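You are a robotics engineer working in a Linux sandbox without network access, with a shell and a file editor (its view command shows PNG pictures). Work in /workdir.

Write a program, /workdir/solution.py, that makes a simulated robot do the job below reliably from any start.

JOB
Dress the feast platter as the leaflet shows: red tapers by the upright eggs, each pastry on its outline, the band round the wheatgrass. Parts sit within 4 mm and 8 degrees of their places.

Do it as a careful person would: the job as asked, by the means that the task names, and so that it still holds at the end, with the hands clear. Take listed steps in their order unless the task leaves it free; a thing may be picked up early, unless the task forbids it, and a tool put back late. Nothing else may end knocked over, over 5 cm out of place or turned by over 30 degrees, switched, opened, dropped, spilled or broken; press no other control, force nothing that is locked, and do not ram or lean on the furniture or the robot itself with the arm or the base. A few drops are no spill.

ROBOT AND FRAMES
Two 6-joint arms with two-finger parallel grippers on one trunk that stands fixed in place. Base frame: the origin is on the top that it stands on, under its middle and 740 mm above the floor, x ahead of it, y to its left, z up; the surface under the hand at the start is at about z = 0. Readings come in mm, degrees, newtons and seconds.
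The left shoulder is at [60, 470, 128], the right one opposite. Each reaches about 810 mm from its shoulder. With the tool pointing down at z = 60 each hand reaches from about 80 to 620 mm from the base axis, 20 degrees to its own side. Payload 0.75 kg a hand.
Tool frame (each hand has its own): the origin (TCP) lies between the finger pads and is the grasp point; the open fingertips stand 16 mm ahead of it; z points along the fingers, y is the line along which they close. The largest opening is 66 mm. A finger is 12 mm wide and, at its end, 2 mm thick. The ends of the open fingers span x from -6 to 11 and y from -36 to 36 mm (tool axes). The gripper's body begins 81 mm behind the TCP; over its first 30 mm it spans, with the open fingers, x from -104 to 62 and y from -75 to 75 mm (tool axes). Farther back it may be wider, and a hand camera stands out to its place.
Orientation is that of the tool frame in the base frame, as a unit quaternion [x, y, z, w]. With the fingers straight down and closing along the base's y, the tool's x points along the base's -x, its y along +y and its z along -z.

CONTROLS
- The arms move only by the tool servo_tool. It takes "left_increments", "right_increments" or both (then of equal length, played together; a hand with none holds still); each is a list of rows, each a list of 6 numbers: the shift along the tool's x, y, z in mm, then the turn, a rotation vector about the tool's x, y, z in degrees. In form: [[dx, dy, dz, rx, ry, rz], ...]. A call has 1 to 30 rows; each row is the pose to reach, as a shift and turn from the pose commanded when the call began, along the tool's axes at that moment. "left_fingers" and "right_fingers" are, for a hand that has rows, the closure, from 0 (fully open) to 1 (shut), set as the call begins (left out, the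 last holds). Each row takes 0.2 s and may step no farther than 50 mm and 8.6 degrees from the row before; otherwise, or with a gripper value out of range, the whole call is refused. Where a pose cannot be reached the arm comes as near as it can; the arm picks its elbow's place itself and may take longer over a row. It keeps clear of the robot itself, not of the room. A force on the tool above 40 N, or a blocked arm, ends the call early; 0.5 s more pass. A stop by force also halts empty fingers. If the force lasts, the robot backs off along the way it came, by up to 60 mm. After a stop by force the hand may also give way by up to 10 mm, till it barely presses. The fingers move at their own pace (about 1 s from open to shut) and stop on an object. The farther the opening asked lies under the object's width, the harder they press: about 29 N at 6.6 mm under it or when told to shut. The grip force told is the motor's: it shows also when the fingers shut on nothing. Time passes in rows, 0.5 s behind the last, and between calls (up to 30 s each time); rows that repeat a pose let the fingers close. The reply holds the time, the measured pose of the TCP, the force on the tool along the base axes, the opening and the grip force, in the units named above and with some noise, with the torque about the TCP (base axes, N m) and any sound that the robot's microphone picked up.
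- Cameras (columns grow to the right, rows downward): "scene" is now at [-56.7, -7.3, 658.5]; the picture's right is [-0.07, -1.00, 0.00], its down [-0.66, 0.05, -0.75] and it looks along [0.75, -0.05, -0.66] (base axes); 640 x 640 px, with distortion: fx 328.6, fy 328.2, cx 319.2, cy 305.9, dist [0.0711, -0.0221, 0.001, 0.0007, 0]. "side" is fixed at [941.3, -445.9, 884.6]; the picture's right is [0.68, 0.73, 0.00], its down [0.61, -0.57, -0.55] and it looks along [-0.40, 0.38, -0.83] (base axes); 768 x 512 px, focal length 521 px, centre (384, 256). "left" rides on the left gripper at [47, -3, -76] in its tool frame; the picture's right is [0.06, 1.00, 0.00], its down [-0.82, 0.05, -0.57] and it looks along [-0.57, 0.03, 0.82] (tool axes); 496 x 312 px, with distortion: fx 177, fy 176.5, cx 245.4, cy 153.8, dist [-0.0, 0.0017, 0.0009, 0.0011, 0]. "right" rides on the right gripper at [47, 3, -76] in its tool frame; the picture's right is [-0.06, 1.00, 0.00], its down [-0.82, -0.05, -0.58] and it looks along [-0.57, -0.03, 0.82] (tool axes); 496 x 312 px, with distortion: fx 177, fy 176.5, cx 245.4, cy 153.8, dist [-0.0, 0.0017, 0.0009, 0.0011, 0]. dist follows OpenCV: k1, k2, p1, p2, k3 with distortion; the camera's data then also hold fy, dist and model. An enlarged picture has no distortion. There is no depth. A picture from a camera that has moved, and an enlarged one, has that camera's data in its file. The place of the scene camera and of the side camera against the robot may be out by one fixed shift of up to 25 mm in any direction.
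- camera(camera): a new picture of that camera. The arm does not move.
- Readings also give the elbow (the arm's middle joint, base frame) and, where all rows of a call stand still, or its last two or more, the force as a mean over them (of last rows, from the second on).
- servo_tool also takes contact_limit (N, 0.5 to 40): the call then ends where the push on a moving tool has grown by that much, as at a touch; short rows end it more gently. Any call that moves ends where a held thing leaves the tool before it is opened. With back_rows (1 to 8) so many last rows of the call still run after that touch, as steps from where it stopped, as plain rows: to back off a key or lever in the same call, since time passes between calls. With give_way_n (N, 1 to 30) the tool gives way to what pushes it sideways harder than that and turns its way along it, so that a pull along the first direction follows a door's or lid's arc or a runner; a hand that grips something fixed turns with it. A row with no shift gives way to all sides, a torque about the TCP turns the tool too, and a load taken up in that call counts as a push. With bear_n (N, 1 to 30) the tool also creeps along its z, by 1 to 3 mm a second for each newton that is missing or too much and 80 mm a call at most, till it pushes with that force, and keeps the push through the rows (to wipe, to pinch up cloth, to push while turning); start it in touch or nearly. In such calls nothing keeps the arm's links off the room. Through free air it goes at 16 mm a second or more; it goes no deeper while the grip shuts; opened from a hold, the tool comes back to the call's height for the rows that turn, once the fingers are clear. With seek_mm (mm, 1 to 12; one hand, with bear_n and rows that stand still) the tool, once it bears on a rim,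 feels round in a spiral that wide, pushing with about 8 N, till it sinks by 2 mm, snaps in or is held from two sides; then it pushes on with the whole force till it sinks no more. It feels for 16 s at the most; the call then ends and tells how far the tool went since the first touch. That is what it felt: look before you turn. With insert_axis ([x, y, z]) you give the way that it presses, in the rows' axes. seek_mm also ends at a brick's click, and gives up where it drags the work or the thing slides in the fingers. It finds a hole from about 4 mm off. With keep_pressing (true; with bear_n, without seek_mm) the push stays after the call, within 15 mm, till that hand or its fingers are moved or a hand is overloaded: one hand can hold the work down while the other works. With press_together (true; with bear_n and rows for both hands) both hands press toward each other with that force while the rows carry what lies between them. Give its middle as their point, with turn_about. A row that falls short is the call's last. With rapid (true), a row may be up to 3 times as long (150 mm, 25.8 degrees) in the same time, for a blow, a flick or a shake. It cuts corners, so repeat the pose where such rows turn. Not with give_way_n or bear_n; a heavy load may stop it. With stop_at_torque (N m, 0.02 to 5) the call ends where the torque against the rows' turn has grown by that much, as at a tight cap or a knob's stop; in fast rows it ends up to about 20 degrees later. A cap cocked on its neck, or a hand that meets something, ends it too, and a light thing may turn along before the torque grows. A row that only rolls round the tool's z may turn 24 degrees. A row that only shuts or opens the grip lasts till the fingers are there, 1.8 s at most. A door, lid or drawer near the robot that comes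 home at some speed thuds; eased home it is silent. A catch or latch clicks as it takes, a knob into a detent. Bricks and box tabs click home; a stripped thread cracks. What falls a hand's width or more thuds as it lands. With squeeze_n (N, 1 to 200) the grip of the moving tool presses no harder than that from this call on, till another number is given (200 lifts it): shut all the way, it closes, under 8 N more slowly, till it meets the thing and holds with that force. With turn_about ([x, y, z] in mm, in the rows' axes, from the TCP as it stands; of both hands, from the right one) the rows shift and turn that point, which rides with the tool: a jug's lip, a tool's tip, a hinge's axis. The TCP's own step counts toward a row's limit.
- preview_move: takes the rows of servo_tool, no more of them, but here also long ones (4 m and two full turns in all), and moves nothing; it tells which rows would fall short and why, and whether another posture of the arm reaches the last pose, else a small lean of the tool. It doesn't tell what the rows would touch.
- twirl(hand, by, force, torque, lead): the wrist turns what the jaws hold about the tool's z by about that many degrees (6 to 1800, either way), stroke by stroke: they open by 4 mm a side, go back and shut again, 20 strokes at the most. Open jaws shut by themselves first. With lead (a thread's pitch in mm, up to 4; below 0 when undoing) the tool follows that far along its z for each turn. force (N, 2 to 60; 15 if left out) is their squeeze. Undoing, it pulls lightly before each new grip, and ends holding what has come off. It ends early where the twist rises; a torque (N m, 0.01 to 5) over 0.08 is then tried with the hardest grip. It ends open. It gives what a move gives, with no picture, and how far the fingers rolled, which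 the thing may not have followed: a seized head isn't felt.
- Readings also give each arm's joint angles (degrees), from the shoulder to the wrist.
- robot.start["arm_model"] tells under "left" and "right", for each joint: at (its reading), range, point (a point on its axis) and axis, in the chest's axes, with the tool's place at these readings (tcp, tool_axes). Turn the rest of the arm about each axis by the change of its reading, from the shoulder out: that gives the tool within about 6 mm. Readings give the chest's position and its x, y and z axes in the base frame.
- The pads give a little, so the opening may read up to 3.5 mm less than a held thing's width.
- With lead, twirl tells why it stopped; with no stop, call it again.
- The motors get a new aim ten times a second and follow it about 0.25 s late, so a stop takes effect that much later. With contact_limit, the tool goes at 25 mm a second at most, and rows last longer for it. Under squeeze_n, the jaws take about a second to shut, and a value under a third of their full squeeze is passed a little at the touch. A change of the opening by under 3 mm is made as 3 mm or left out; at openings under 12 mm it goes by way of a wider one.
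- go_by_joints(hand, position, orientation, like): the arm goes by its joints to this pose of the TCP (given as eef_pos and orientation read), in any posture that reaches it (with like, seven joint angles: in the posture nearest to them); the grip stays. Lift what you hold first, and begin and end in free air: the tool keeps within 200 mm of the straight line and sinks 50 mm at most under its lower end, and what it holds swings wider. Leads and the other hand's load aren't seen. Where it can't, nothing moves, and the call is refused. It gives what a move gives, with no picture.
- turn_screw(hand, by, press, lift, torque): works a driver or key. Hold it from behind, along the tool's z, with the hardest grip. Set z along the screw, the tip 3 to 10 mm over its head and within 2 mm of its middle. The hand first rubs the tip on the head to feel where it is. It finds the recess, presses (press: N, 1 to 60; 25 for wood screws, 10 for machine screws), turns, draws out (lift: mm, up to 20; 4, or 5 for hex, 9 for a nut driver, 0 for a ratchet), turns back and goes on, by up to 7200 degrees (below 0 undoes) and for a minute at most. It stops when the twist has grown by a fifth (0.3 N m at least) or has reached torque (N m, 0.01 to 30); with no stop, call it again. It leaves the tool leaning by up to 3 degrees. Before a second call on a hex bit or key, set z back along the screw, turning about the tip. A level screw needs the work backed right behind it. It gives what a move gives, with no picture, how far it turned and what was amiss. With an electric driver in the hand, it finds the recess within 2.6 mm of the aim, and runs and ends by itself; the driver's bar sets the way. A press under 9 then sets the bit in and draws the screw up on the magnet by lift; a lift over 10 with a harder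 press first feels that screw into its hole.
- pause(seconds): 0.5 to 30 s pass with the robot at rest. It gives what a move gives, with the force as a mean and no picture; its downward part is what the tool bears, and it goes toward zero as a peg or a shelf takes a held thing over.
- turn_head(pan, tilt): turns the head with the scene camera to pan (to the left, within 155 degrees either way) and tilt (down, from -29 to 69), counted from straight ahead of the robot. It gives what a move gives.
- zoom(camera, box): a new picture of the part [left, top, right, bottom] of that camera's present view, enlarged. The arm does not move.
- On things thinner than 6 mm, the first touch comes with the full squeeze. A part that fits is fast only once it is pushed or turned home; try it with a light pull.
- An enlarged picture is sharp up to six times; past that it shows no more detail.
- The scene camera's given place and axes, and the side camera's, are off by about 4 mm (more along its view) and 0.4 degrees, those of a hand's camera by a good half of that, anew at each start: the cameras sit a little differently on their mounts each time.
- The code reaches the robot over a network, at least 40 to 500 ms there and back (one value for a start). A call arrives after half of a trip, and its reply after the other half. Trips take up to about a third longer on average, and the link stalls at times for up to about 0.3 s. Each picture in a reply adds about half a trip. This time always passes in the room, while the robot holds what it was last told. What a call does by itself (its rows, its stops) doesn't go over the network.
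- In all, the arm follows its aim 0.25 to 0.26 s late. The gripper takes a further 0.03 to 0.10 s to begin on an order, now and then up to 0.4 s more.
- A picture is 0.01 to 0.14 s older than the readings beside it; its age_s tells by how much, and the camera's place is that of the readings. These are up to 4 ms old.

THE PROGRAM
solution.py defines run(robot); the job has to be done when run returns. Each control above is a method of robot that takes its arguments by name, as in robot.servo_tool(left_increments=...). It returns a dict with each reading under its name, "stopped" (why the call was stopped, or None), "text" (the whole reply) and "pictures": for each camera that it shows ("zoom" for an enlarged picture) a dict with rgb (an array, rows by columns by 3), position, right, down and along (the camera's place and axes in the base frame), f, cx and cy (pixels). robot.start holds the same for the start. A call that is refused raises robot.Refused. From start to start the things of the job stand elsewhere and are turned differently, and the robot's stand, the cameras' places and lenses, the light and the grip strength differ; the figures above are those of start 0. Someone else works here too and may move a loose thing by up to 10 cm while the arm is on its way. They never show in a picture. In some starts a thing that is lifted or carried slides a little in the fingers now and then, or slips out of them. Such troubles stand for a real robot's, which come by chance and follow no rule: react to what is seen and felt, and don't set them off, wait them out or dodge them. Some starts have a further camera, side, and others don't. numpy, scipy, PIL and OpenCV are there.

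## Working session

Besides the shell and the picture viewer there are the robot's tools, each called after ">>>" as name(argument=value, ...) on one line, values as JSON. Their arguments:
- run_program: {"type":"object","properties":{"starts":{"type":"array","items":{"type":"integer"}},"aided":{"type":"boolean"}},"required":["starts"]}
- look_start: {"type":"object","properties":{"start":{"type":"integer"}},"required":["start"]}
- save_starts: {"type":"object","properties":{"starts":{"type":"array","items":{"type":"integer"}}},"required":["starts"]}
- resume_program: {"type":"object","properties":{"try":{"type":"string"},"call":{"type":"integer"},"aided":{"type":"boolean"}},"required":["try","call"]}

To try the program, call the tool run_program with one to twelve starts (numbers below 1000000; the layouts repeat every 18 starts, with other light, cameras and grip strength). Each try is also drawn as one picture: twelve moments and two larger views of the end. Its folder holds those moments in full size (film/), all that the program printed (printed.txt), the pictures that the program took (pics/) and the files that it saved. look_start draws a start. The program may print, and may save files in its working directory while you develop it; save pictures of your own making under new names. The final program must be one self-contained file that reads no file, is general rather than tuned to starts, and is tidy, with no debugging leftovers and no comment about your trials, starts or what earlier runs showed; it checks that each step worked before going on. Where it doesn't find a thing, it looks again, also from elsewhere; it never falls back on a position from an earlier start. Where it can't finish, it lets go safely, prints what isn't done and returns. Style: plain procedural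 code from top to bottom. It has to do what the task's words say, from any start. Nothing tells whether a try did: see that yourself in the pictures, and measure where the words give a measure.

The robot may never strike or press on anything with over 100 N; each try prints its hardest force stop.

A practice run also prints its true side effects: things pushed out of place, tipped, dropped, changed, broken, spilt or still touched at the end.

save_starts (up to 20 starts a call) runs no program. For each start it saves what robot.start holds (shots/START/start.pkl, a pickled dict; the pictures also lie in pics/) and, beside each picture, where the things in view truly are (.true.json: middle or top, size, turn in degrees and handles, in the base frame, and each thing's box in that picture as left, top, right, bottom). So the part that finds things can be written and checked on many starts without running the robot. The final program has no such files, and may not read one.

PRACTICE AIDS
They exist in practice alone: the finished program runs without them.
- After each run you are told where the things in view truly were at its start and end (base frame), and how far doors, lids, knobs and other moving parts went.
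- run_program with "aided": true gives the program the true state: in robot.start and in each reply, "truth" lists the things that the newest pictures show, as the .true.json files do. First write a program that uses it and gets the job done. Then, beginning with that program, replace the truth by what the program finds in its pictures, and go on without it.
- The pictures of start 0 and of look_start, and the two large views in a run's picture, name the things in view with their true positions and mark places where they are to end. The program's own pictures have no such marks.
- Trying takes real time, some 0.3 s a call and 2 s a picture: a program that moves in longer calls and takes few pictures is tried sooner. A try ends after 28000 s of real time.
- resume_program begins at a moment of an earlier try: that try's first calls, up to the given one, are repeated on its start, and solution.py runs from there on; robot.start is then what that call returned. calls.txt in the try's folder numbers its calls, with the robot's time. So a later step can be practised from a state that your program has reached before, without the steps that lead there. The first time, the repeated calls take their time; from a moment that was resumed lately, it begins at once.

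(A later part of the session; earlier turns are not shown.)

View /workdir/pics/sides0.png

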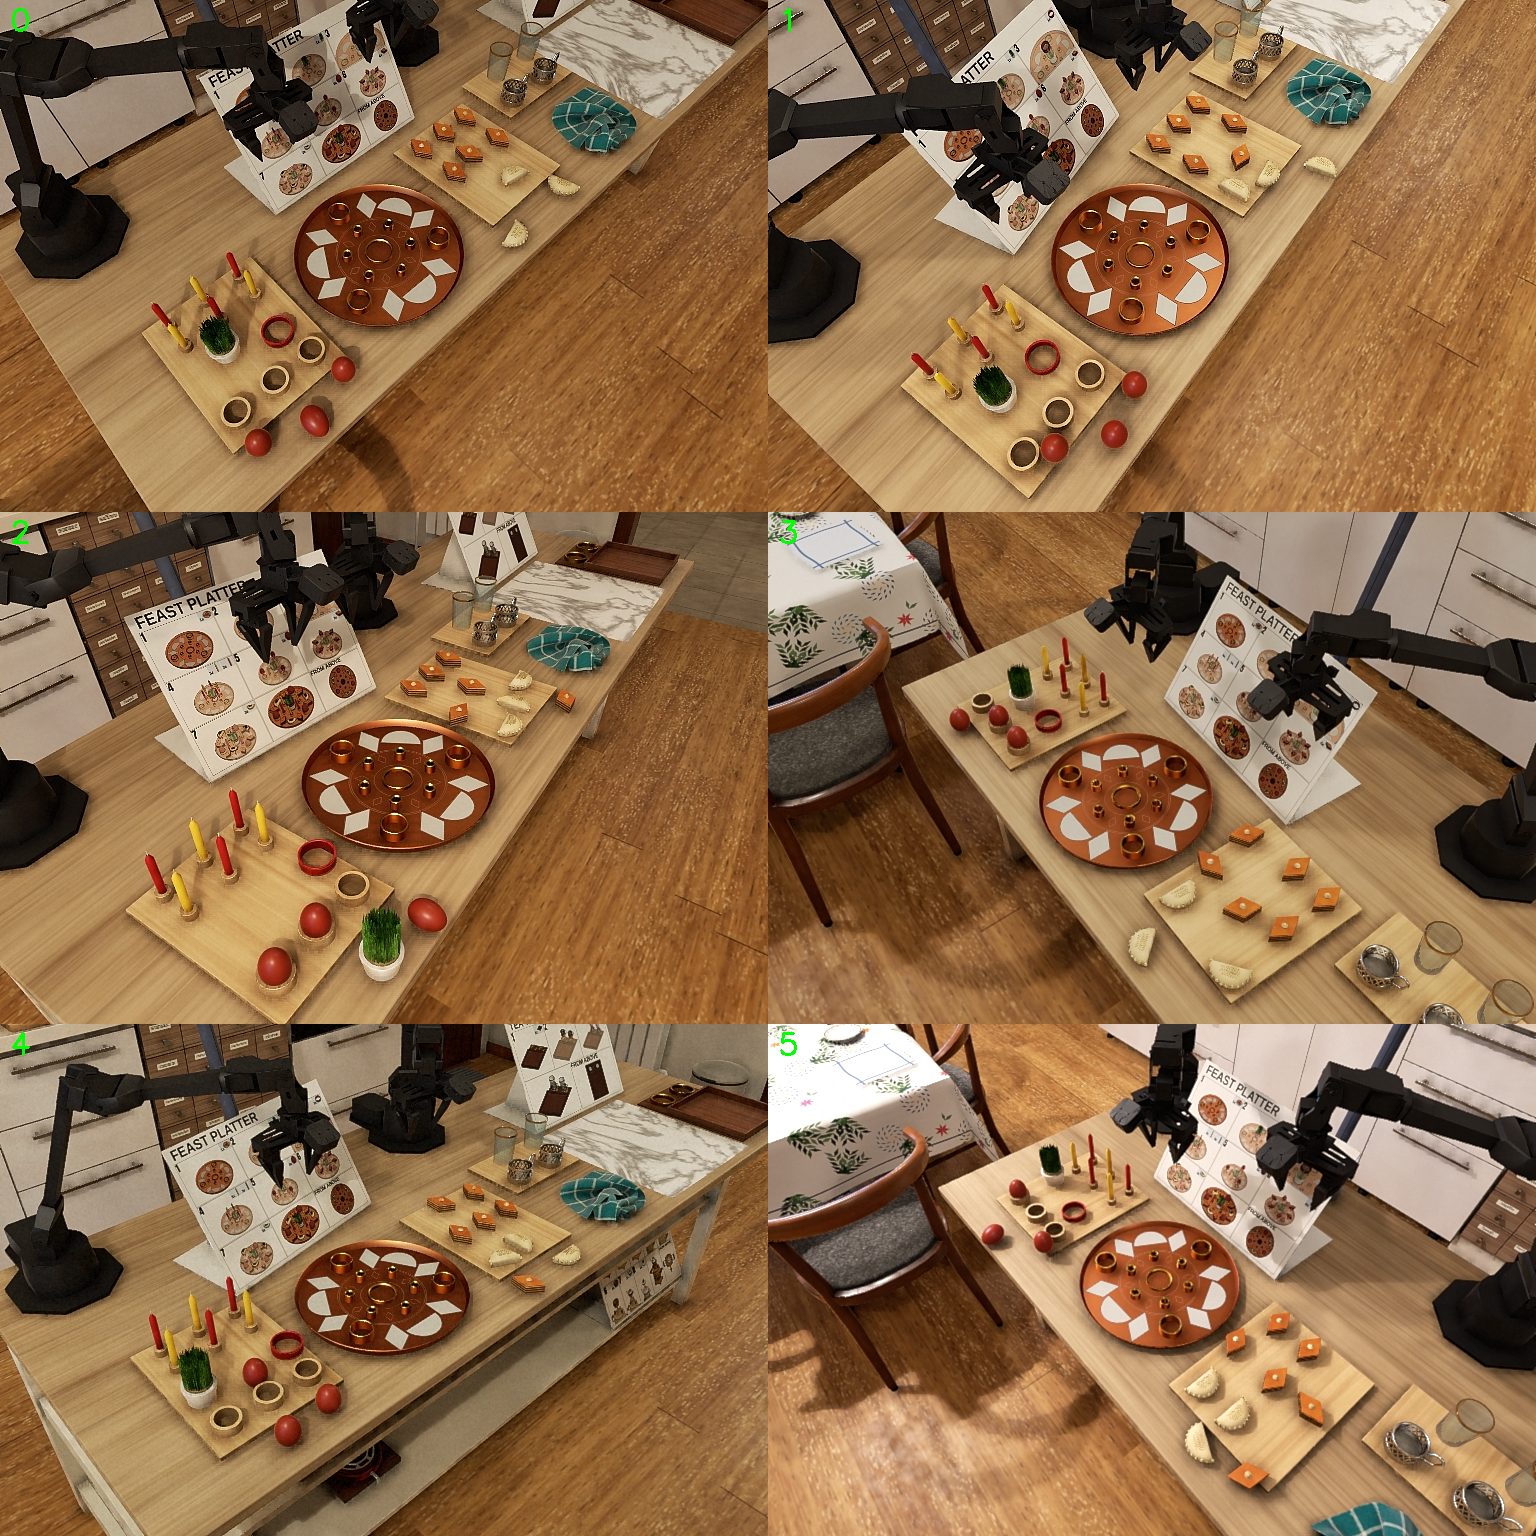

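View /workdir/pics/sides1.png

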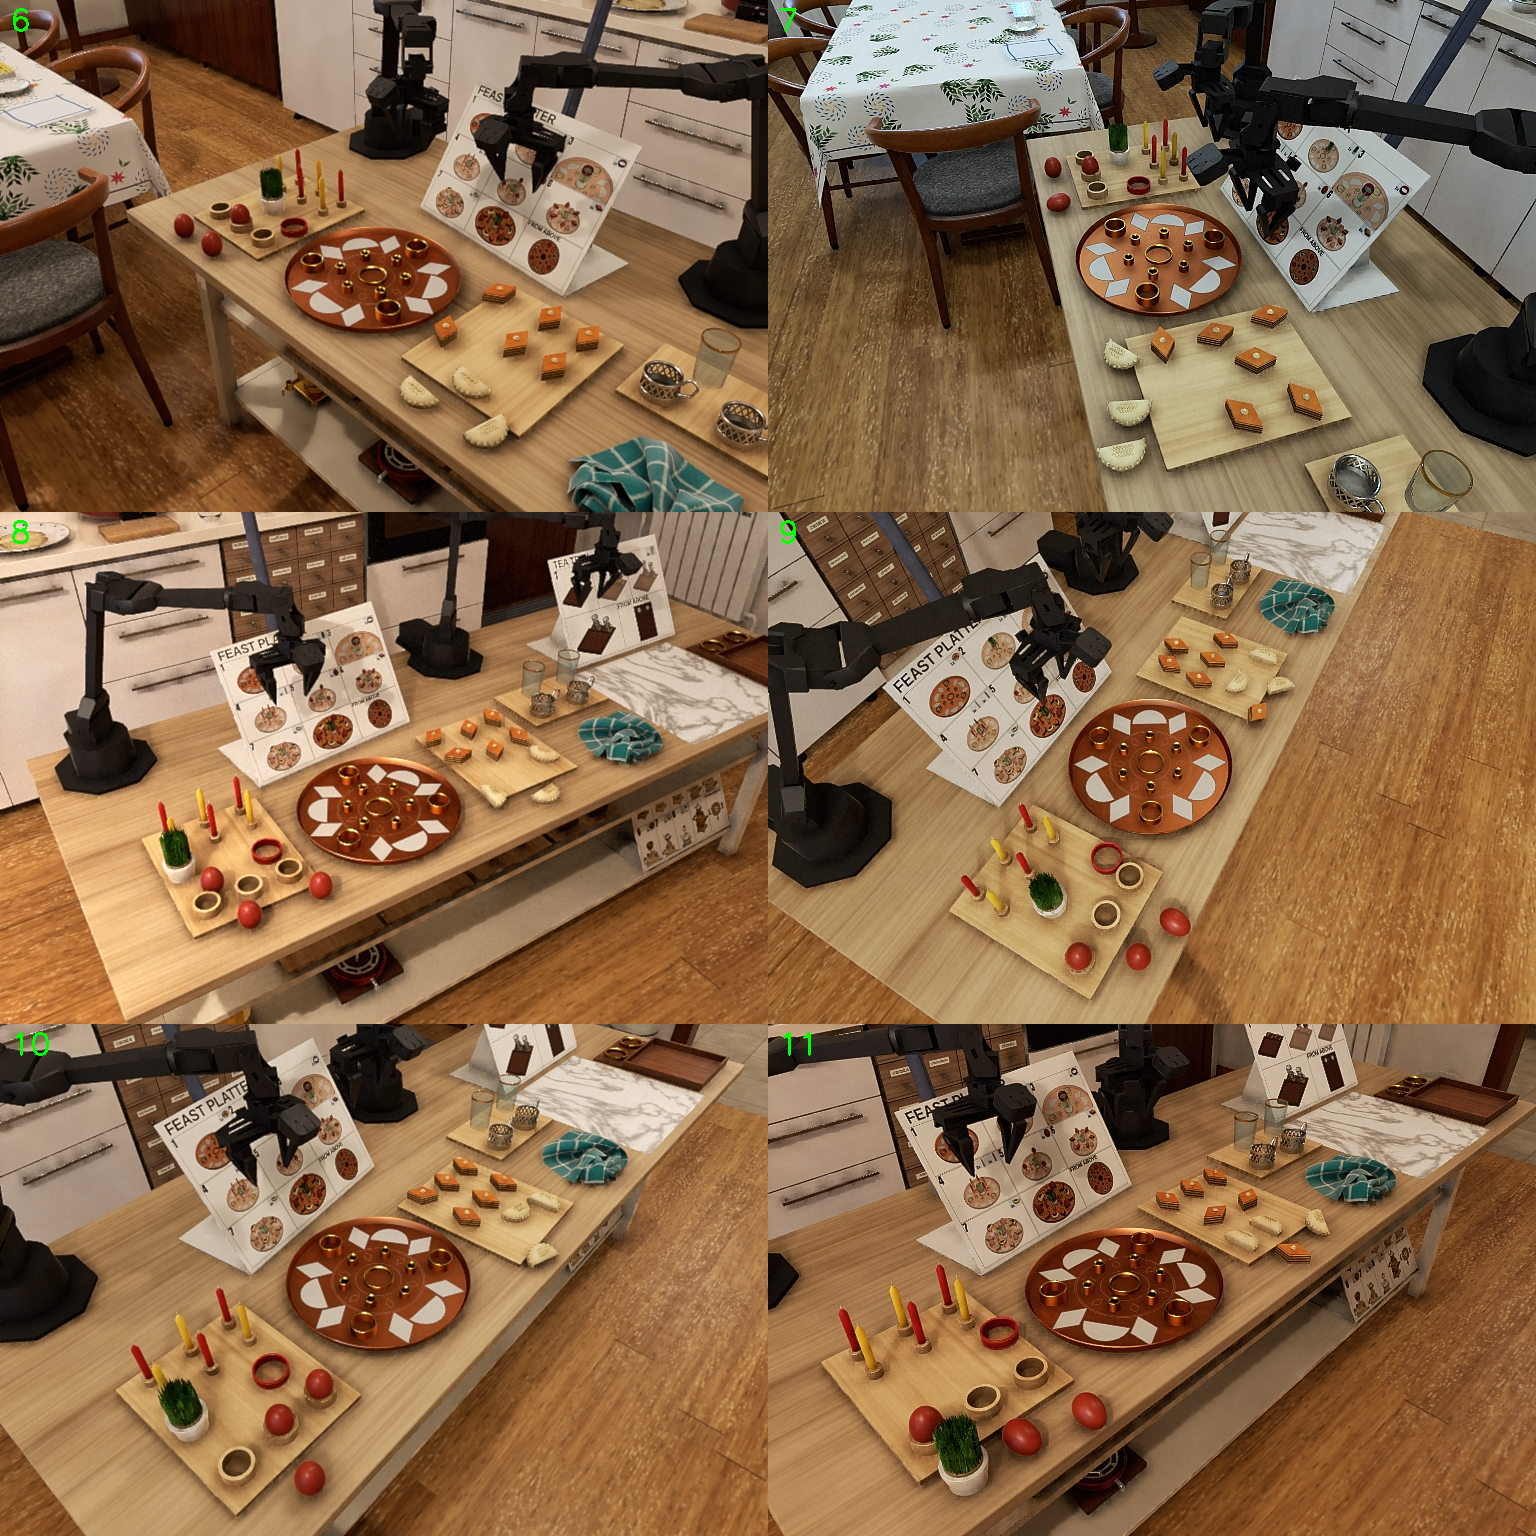

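View /workdir/pics/sides2.png

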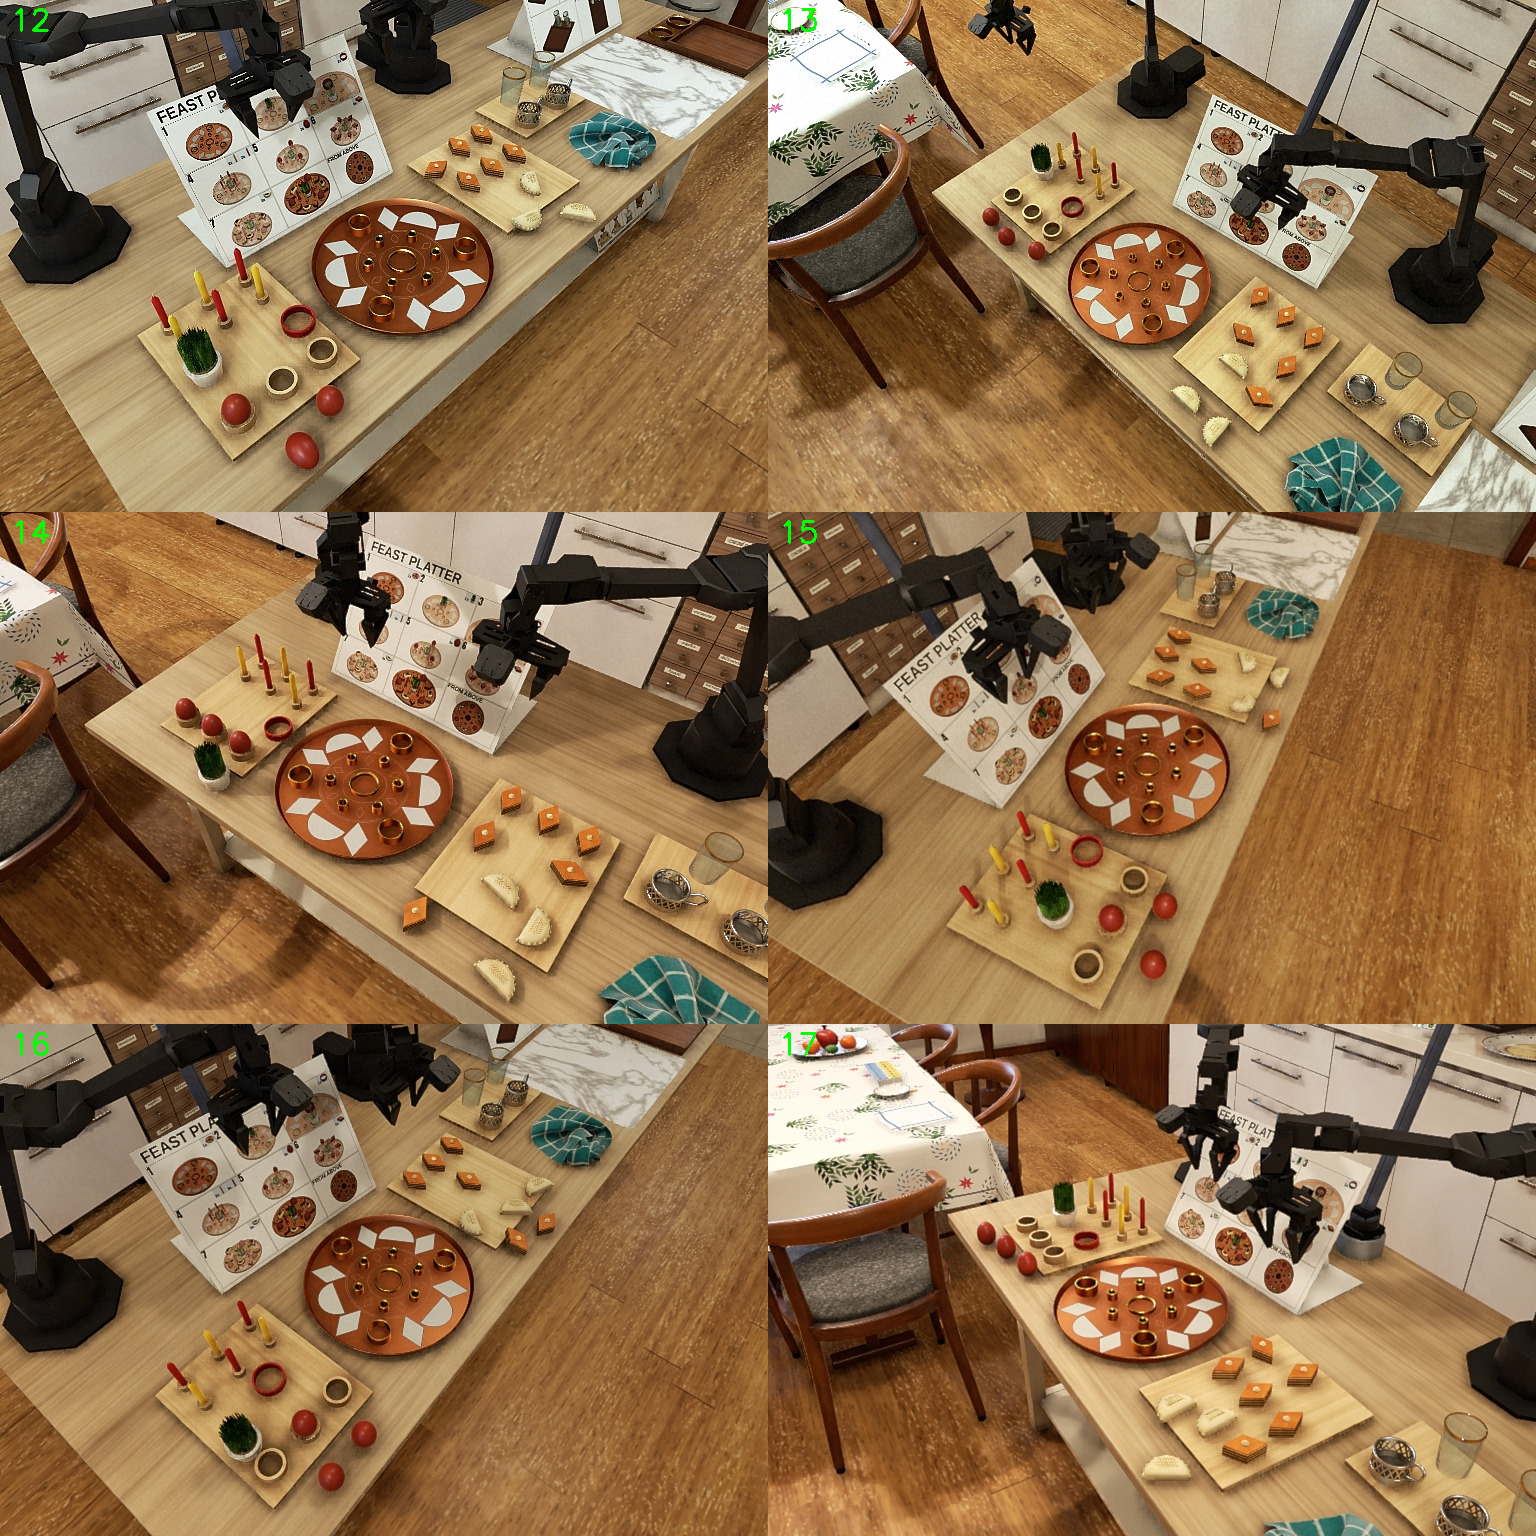

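```bash
cd /workdir; cat > solution.py <<'EOF'
import numpy as np, time, pickle
from scipy.spatial.transform import Rotation as Rot

def pose(r, h):
    T=np.eye(4); T[:3,:3]=Rot.from_quat(r[h+'_orientation']).as_matrix(); T[:3,3]=r[h+'_eef_pos']; return T
def rows_to(T0,T1,step=35,ang=7):
    D=np.linalg.inv(T0)@T1
    rv=Rot.from_matrix(D[:3,:3]).as_rotvec(degrees=True)
    n=int(max(np.ceil(np.linalg.norm(D[:3,3])/step),np.ceil(np.linalg.norm(rv)/ang),1))
    return [list(np.r_[D[:3,3],rv]*k/n) for k in range(1,n+1)]
def mk(p,yaw=0,pitch=0):
    T=np.eye(4); T[:3,:3]=Rot.from_euler('z',yaw,degrees=True).as_matrix()@np.diag([-1,1,-1])@Rot.from_euler('y',pitch,degrees=True).as_matrix(); T[:3,3]=p; return T
def run(robot):
    r=robot.start
    print([k for k in dir(robot) if not k.startswith('_')])
    t=time.time()
    rl=rows_to(pose(r,'left'),mk([250,520,260])); rr=rows_to(pose(r,'right'),mk([250,-520,260]))
    n=max(len(rl),len(rr)); rl+= [rl[-1]]*(n-len(rl)); rr+=[rr[-1]]*(n-len(rr))
    r=robot.servo_tool(left_increments=rl,right_increments=rr)
    print('real',time.time()-t); print(r['text']); print(r.keys(), r['pictures'].keys())
    for cam,box in [('side',[130,30,390,280]),('side',[130,100,260,200]),('side',[230,60,360,160]),('side',[160,170,290,270]),('side',[260,130,390,230]),('side',[290,190,510,350]),('side',[370,120,600,250]),('side',[120,250,460,500]),('scene',[240,240,400,400]),('scene',[360,220,520,380]),('scene',[120,240,280,400])]:
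        t=time.time()
        r=robot.zoom(camera=cam,box=box)
        p=r['pictures']['zoom']
        print('real',time.time()-t,{a:(b if a!='rgb' else b.shape) for a,b in p.items()})
    print(r['text']); print(r.keys())
    t=time.time()
    r=robot.camera(camera='left'); print('real',time.time()-t); print(r['text'])
    t=time.time()
    r=robot.zoom(camera='left',box=[0,0,496,312]); print('real',time.time()-t); print(r['text'])
    p=r['pictures']['zoom'];print({a:(b if a!='rgb' else b.shape) for a,b in p.items()})
    r=robot.zoom(camera='left',box=[100,50,400,312]); print('real',time.time()-t); print(r['text'])
    p=r['pictures']['zoom'];print({a:(b if a!='rgb' else b.shape) for a,b in p.items()})
    t=time.time()
    r=robot.pause(seconds=0.5); print('real',time.time()-t); print(r['text'])
    t=time.time()
    r=robot.turn_head(pan=0,tilt=50); print('real',time.time()-t); print(r['text'],r['pictures'].keys())
    r=robot.preview_move(left_increments=[[0,0,0,0,0,0],[-500,0,100,0,0,0]]); print(r)
EOF
```

```text
(no output)
```

>>> run_program(starts=[2], aided=true)

```text
start 2: the program ran to its end; ended at 13 s after 18 calls; force stops 0; side effects: none; picture: runs/002_start2/film.png
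truly, at the start (base frame, mm): copper feast platter middle [520.0, -40.0, 13.0], turned 90.0 degrees; wheatgrass pot middle [693.0, -345.0, 49.0], turned -51.0 degrees; red band middle [522.0, -264.0, 19.0], turned -67.0 degrees; red taper middle [385.0, -435.0, 55.0], turned 90.0 degrees; red taper middle [385.0, -285.0, 55.0], turned 90.0 degrees; red taper middle [438.0, -360.0, 55.0], turned 90.0 degrees; yellow taper middle [385.0, -360.0, 55.0], turned 90.0 degrees; yellow taper middle [438.0, -435.0, 55.0], turned 90.0 degrees; yellow taper middle [438.0, -285.0, 55.0], turned 90.0 degrees; feast egg middle [600.0, -438.0, 39.0], turned 90.0 degrees; feast egg middle [600.0, -360.0, 39.0], turned 90.0 degrees; feast egg middle [709.0, -260.0, 19.0], turned 87.0 degrees; saffron pakhlava middle [400.0, 205.0, 24.0], turned 180.0 degrees; saffron pakhlava middle [400.0, 280.0, 24.0], turned 180.0 degrees; saffron pakhlava middle [400.0, 355.0, 24.0], turned 180.0 degrees; saffron pakhlava middle [523.0, 175.0, 24.0], turned -90.0 degrees
truly, at the end (base frame, mm): copper feast platter middle [520.0, -40.0, 13.0], turned 90.0 degrees; wheatgrass pot middle [693.0, -345.0, 49.0], turned -51.0 degrees; red band middle [522.0, -264.0, 19.0], turned -67.0 degrees; red taper middle [385.0, -435.0, 55.0], turned 90.0 degrees; red taper middle [385.0, -285.0, 55.0], turned 90.0 degrees; red taper middle [438.0, -360.0, 55.0], turned 90.0 degrees; yellow taper middle [385.0, -360.0, 55.0], turned 90.0 degrees; yellow taper middle [438.0, -435.0, 55.0], turned 90.0 degrees; yellow taper middle [438.0, -285.0, 55.0], turned 90.0 degrees; feast egg middle [600.0, -438.0, 39.0], turned 90.0 degrees; feast egg middle [600.0, -360.0, 39.0], turned 90.0 degrees; feast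 egg middle [709.0, -260.0, 19.0], turned 87.0 degrees; saffron pakhlava middle [400.0, 205.0, 24.0], turned 180.0 degrees; saffron pakhlava middle [400.0, 280.0, 24.0], turned 180.0 degrees; saffron pakhlava middle [400.0, 355.0, 24.0], turned 180.0 degrees; saffron pakhlava middle [523.0, 175.0, 24.0], turned -90.0 degrees
by 147.0 mm and 0.0 degrees; no clear posture reaches the last pose from here)', 'left hand would fall short': 'row 2 (row 2: the arm is stretched; short by 147.0 mm and 0.0 degrees; no clear posture reaches the last pose from here)', 'truth': [{'name': 'copper feast platter', 'centre': [520.0, -40.0, 13.0], 'size': [336.0, 336.0, 25.0], 'yaw': 90.0, 'tilt': 0, 'foot_top_z': [0.0, 25.0]}, {'name': 'wheatgrass pot', 'centre': [693.0, -345.0, 49.0], 'size': [57.0, 57.0, 98.0], 'yaw': -51.0, 'tilt': 0, 'foot_top_z': [0.0, 98.0]}, {'name': 'red band', 'centre': [522.0, -264.0, 19.0], 'size': [57.0, 57.0, 18.0], 'yaw': -67.0, 'tilt': 0, 'foot_top_z': [10.0, 28.0]}, {'name': 'red taper', 'centre': [385.0, -435.0, 55.0], 'size': [12.0, 12.0, 90.0], 'yaw': 90.0, 'tilt': 0, 'foot_top_z': [10.0, 100.0]}, {'name': 'red taper', 'centre': [385.0, -285.0, 55.0], 'size': [12.0, 12.0, 90.0], 'yaw': 90.0, 'tilt': 0, 'foot_top_z': [10.0, 100.0]}, {'name': 'red taper', 'centre': [438.0, -360.0, 55.0], 'size': [12.0, 12.0, 90.0], 'yaw': 90.0, 'tilt': 0, 'foot_top_z': [10.0, 100.0]}, {'name': 'yellow taper', 'centre': [385.0, -360.0, 55.0], 'size': [12.0, 12.0, 90.0], 'yaw': 90.0, 'tilt': 0, 'foot_top_z': [10.0, 100.0]}, {'name': 'yellow taper', 'centre': [438.0, -435.0, 55.0], 'size': [12.0, 12.0, 90.0], 'yaw': 90.0, 'tilt': 0, 'foot_top_z': [10.0, 100.0]}, {'name': 'yellow taper', 'centre': [438.0, -285.0, 55.0], 'size': [12.0, 12.0, 90.0], 'yaw': 90.0, 'tilt': 0, 'foot_top_z':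 [10.0, 100.0]}, {'name': 'feast egg', 'centre': [600.0, -438.0, 39.0], 'size': [42.0, 42.0, 53.0], 'yaw': 90.0, 'tilt': 0, 'foot_top_z': [13.0, 66.0]}, {'name': 'feast egg', 'centre': [600.0, -360.0, 39.0], 'size': [42.0, 42.0, 53.0], 'yaw': 90.0, 'tilt': 0, 'foot_top_z': [13.0, 66.0]}, {'name': 'feast egg', 'centre': [709.0, -260.0, 19.0], 'size': [42.0, 42.0, 53.0], 'yaw': 87.0, 'tilt': 101, 'foot_top_z': [-15.0, 53.0]}, {'name': 'saffron pakhlava', 'centre': [400.0, 205.0, 24.0], 'size': [66.0, 40.0, 28.0], 'yaw': 180.0, 'tilt': 0, 'foot_top_z': [10.0, 38.0]}, {'name': 'saffron pakhlava', 'centre': [400.0, 280.0, 24.0], 'size': [66.0, 40.0, 28.0], 'yaw': 180.0, 'tilt': 0, 'foot_top_z': [10.0, 38.0]}, {'name': 'saffron pakhlava', 'centre': [400.0, 355.0, 24.0], 'size': [66.0, 40.0, 28.0], 'yaw': 180.0, 'tilt': 0, 'foot_top_z': [10.0, 38.0]}, {'name': 'saffron pakhlava', 'centre': [523.0, 175.0, 24.0], 'size': [66.0, 40.0, 28.0], 'yaw': -90.0, 'tilt': 0, 'foot_top_z': [10.0, 38.0]}], 'pictures': {}}
```

```bash
cd /workdir; ls runs/002_start2 runs/002_start2/pics runs/002_start2/film; cut -c1-330 runs/002_start2/printed.txt | grep -v -E '^(left|right|chest|head)_? ?' | head -60;  cut -c1-330 runs/002_start2/printed.txt | sed -n 1,24p; cat runs/002_start2/calls.txt | cut -c1-200
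```

```text
runs/002_start2:
calls.txt
film
film.png
pics
printed.txt
solution.py

runs/002_start2/film:
00_0s.png
01_0s.png
02_5s.png
03_5s.png
04_5s.png
05_5s.png
06_11s.png
07_11s.png
08_11s.png
09_11s.png
10_13s.png
11_13s.png

runs/002_start2/pics:
000_left.json
000_left.png
000_right.json
000_right.png
000_scene.json
000_scene.png
000_side.json
000_side.png
002_zoom.json
002_zoom.png
003_zoom.json
003_zoom.png
004_zoom.json
004_zoom.png
005_zoom.json
005_zoom.png
007_zoom.json
007_zoom.png
008_zoom.json
008_zoom.png
009_zoom.json
009_zoom.png
010_zoom.json
010_zoom.png
011_zoom.json
011_zoom.png
012_zoom.json
012_zoom.png
013_zoom.json
013_zoom.png
014_left.json
014_left.png
015_zoom.json
015_zoom.png
016_zoom.json
016_zoom.png
['Refused', 'start']
real 2.4491376876831055
time: 3.3
dict_keys(['stopped', 'text', 'time', 'left_eef_pos', 'left_orientation', 'left_contact_force', 'left_wrist_torque', 'left_finger_gap', 'left_finger_force', 'left_joint angles', 'left_elbow', 'right_eef_pos', 'right_orientation', 'right_contact_force', 'right_wrist_torque', 'right_finger_gap', 'right_finger_force', 'right_joint 
real 0.8784224987030029 {'position': array([ 908.2, -668.2,  667.6]), 'right': array([0.8272, 0.5619, 0.    ]), 'down': array([ 0.3647, -0.5369, -0.7607]), 'along': array([-0.4274,  0.6293, -0.6491]), 'f': 1140.1, 'cx': 638.0, 'cy': 462.8, 'age_s': 0.092, 'rgb': (512, 768, 3)}
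real 0.7582268714904785 {'position': array([ 908.2, -668.2,  667.6]), 'right': array([0.8272, 0.5619, 0.    ]), 'down': array([ 0.3647, -0.5369, -0.7607]), 'along': array([-0.4274,  0.6293, -0.6491]), 'f': 2850.2, 'cx': 1351.7, 'cy': 798.7, 'age_s': 0.105, 'rgb': (512, 768, 3)}
real 0.7625095844268799 {'position': array([ 908.2, -668.2,  667.6]), 'right': array([0.8272, 0.5619, 0.    ]), 'down': array([ 0.3647, -0.5369, -0.7607]), 'along': array([-0.4274,  0.6293, -0.6491]), 'f': 2850.2, 'cx': 839.7, 'cy': 1003.5, 'age_s': 0.108, 'rgb': (512, 768, 3)}
real 0.7479827404022217 {'position': array([ 908.2, -668.2,  667.6]), 'right': array([0.8272, 0.5619, 0.    ]), 'down': array([ 0.3647, -0.5369, -0.7607]), 'along': array([-0.4274,  0.6293, -0.6491]), 'f': 2850.2, 'cx': 1198.1, 'cy': 440.3, 'age_s': 0.089, 'rgb': (512, 768, 3)}
real 0.9315710067749023 {'position': array([ 908.2, -668.2,  667.6]), 'right': array([0.8272, 0.5619, 0.    ]), 'down': array([ 0.3647, -0.5369, -0.7607]), 'along': array([-0.4274,  0.6293, -0.6491]), 'f': 2850.2, 'cx': 686.1, 'cy': 645.1, 'age_s': 0.092, 'rgb': (512, 768, 3)}
real 0.9172449111938477 {'position': array([ 908.2, -668.2,  667.6]), 'right': array([0.8272, 0.5619, 0.    ]), 'down': array([ 0.3647, -0.5369, -0.7607]), 'along': array([-0.4274,  0.6293, -0.6491]), 'f': 1781.4, 'cx': 332.8, 'cy': 211.2, 'age_s': 0.105, 'rgb': (512, 768, 3)}
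real 0.7644779682159424 {'position': array([ 908.2, -668.2,  667.6]), 'right': array([0.8272, 0.5619, 0.    ]), 'down': array([ 0.3647, -0.5369, -0.7607]), 'along': array([-0.4274,  0.6293, -0.6491]), 'f': 1858.8, 'cx': 46.7, 'cy': 493.1, 'age_s': 0.109, 'rgb': (512, 768, 3)}
real 0.7731871604919434 {'position': array([ 908.2, -668.2,  667.6]), 'right': array([0.8272, 0.5619, 0.    ]), 'down': array([ 0.3647, -0.5369, -0.7607]), 'along': array([-0.4274,  0.6293, -0.6491]), 'f': 1140.1, 'cx': 576.5, 'cy': 12.3, 'age_s': 0.089, 'rgb': (512, 768, 3)}
real 0.8873839378356934 {'position': array([-64.1,  -8.3, 647.3]), 'right': array([-0.0861, -0.9963,  0.    ]), 'down': array([-0.7408,  0.064 , -0.6686]), 'along': array([ 0.6662, -0.0576, -0.7436]), 'f': 1102.0, 'cx': 316.9, 'cy': 264.3, 'age_s': 0.088, 'rgb': (640, 640, 3)}
real 0.8957557678222656 {'position': array([-64.1,  -8.3, 647.3]), 'right': array([-0.0861, -0.9963,  0.    ]), 'down': array([-0.7408,  0.064 , -0.6686]), 'along': array([ 0.6662, -0.0576, -0.7436]), 'f': 1102.6, 'cx': -153.3, 'cy': 343.4, 'age_s': 0.101, 'rgb': (640, 640, 3)}
real 0.8670756816864014 {'position': array([-64.1,  -8.3, 647.3]), 'right': array([-0.0861, -0.9963,  0.    ]), 'down': array([-0.7408,  0.064 , -0.6686]), 'along': array([ 0.6662, -0.0576, -0.7436]), 'f': 1102.6, 'cx': 787.8, 'cy': 264.5, 'age_s': 0.105, 'rgb': (640, 640, 3)}
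4.03 times; it has an f, cx and cy of its own
dict_keys(['stopped', 'text', '4.03 times; it has an f, cx and cy of its own', 'truth', 'pictures'])
real 0.7575585842132568
taken
real 0.6085128784179688
1.00 times; it has an f, cx and cy of its own
{'position': array([203.3, 517.6, 327.2]), 'right': array([-0.0602,  0.9981, -0.0151]), 'down': array([0.8238, 0.0583, 0.5638]), 'along': array([ 0.5637,  0.0215, -0.8257]), 'f': 176.5, 'cx': 246.5, 'cy': 153.9, 'age_s': 0.087, 'rgb': (312, 496, 3)}
real 1.2289807796478271
1.19 times; it has an f, cx and cy of its own
{'position': array([203.3, 517.6, 327.2]), 'right': array([-0.0602,  0.9981, -0.0151]), 'down': array([0.8238, 0.0583, 0.5638]), 'along': array([ 0.5637,  0.0215, -0.8257]), 'f': 210.2, 'cx': 243.0, 'cy': 123.8, 'age_s': 0.1, 'rgb': (312, 496, 3)}
real 1.0455353260040283
time: 11.2
real 1.2248928546905518
time: 12.6
{'stopped': None, 'text': 'left hand would fall short: row 2 (row 2: the arm is stretched; short by 147.0 mm and 0.0 degrees; no clear posture reaches the last pose from here)', 'left hand would fall short': 'row 2 (row 2: the arm is stretched; short by 147.0 mm and 0.0 degrees; no clear posture reaches the last pose from here)'
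['Refused', 'start']
real 2.4491376876831055
time: 3.3
left_eef_pos: [248.4, 520.1, 253.3]
left_orientation: [-0.001, 1.0, -0.008, -0.006]
left_contact_force: [0.3, -0.1, -3.8]
left_wrist_torque: [0.15, -0.18, -0.01]
left_finger_gap: 66.0
left_finger_force: 0.1
left_joint angles: [-15.5, -30.3, 0.0, 113.4, 0.7, 97.8, -15.4]
left_elbow: [-36.0, 443.1, 416.9]
right_eef_pos: [248.2, -522.0, 257.4]
right_orientation: [0.0, 1.0, 0.008, -0.001]
right_contact_force: [6.1, -2.2, 3.7]
right_wrist_torque: [-0.07, -0.06, -0.04]
right_finger_gap: 66.0
right_finger_force: 0.1
right_joint angles: [-16.2, -30.5, 0.0, 112.8, 0.8, 98.1, -16.1]
right_elbow: [-37.1, -442.0, 417.1]
left joints allow a turn about the tool's z of: [160.0, -190.0]
right joints allow a turn about the tool's z of: [190.0, -150.0]
chest position: [-0.2, 0.1, 128.0]
chest axes: [[1.0, 0.0, 0.0], [0.0, 1.0, 0.0], [0.0, 0.0, 1.0]]
head pan, tilt: [-4.9, 48.0]
1 3.3 s servo_tool
2 3.6 s zoom
3 4.1 s zoom
4 4.6 s zoom
5 5.0 s zoom
6 5.5 s zoom
7 6.0 s zoom
8 6.5 s zoom
9 6.9 s zoom
10 7.4 s zoom
11 7.9 s zoom
12 8.4 s zoom
13 8.8 s camera
14 9.3 s zoom
15 9.8 s zoom
16 11.2 s pause
17 12.6 s turn_head
18 12.9 s preview_move
```

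```bash
cd /workdir; cat > mont.py <<'EOF'
import sys, cv2, numpy as np
def mont(files, out, cols=2, scale=1.0, label=True):
    ims=[]
    for f in files:
        im=cv2.imread(f) if isinstance(f,str) else f
        if scale!=1: im=cv2.resize(im,None,fx=scale,fy=scale,interpolation=cv2.INTER_AREA if scale<1 else cv2.INTER_CUBIC)
        if label and isinstance(f,str):
            im=im.copy(); cv2.putText(im,f.split('/')[-1][:-4],(4,14),0,0.45,(0,255,0),1)
        ims.append(im)
    H=max(i.shape[0] for i in ims); W=max(i.shape[1] for i in ims)
    rows=(len(ims)+cols-1)//cols
    o=np.zeros((rows*H,cols*W,3),np.uint8)
    for k,im in enumerate(ims):
        o[k//cols*H:k//cols*H+im.shape[0],k%cols*W:k%cols*W+im.shape[1]]=im
    cv2.imwrite(out,o)
if __name__=='__main__':
    mont(sys.argv[4:],sys.argv[1],int(sys.argv[2]),float(sys.argv[3]))
EOF
cd runs/002_start2/pics; python3 ../../../mont.py ../../../pics/m.png 2 1 002_zoom.png 003_zoom.png 004_zoom.png 005_zoom.png 007_zoom.png 008_zoom.png;  python3 ../../../mont.py ../../../pics/m2.png 3 1 011_zoom.png 012_zoom.png 013_zoom.png 015_zoom.png 016_zoom.png 014_left.png
```

```text
(no output)
```

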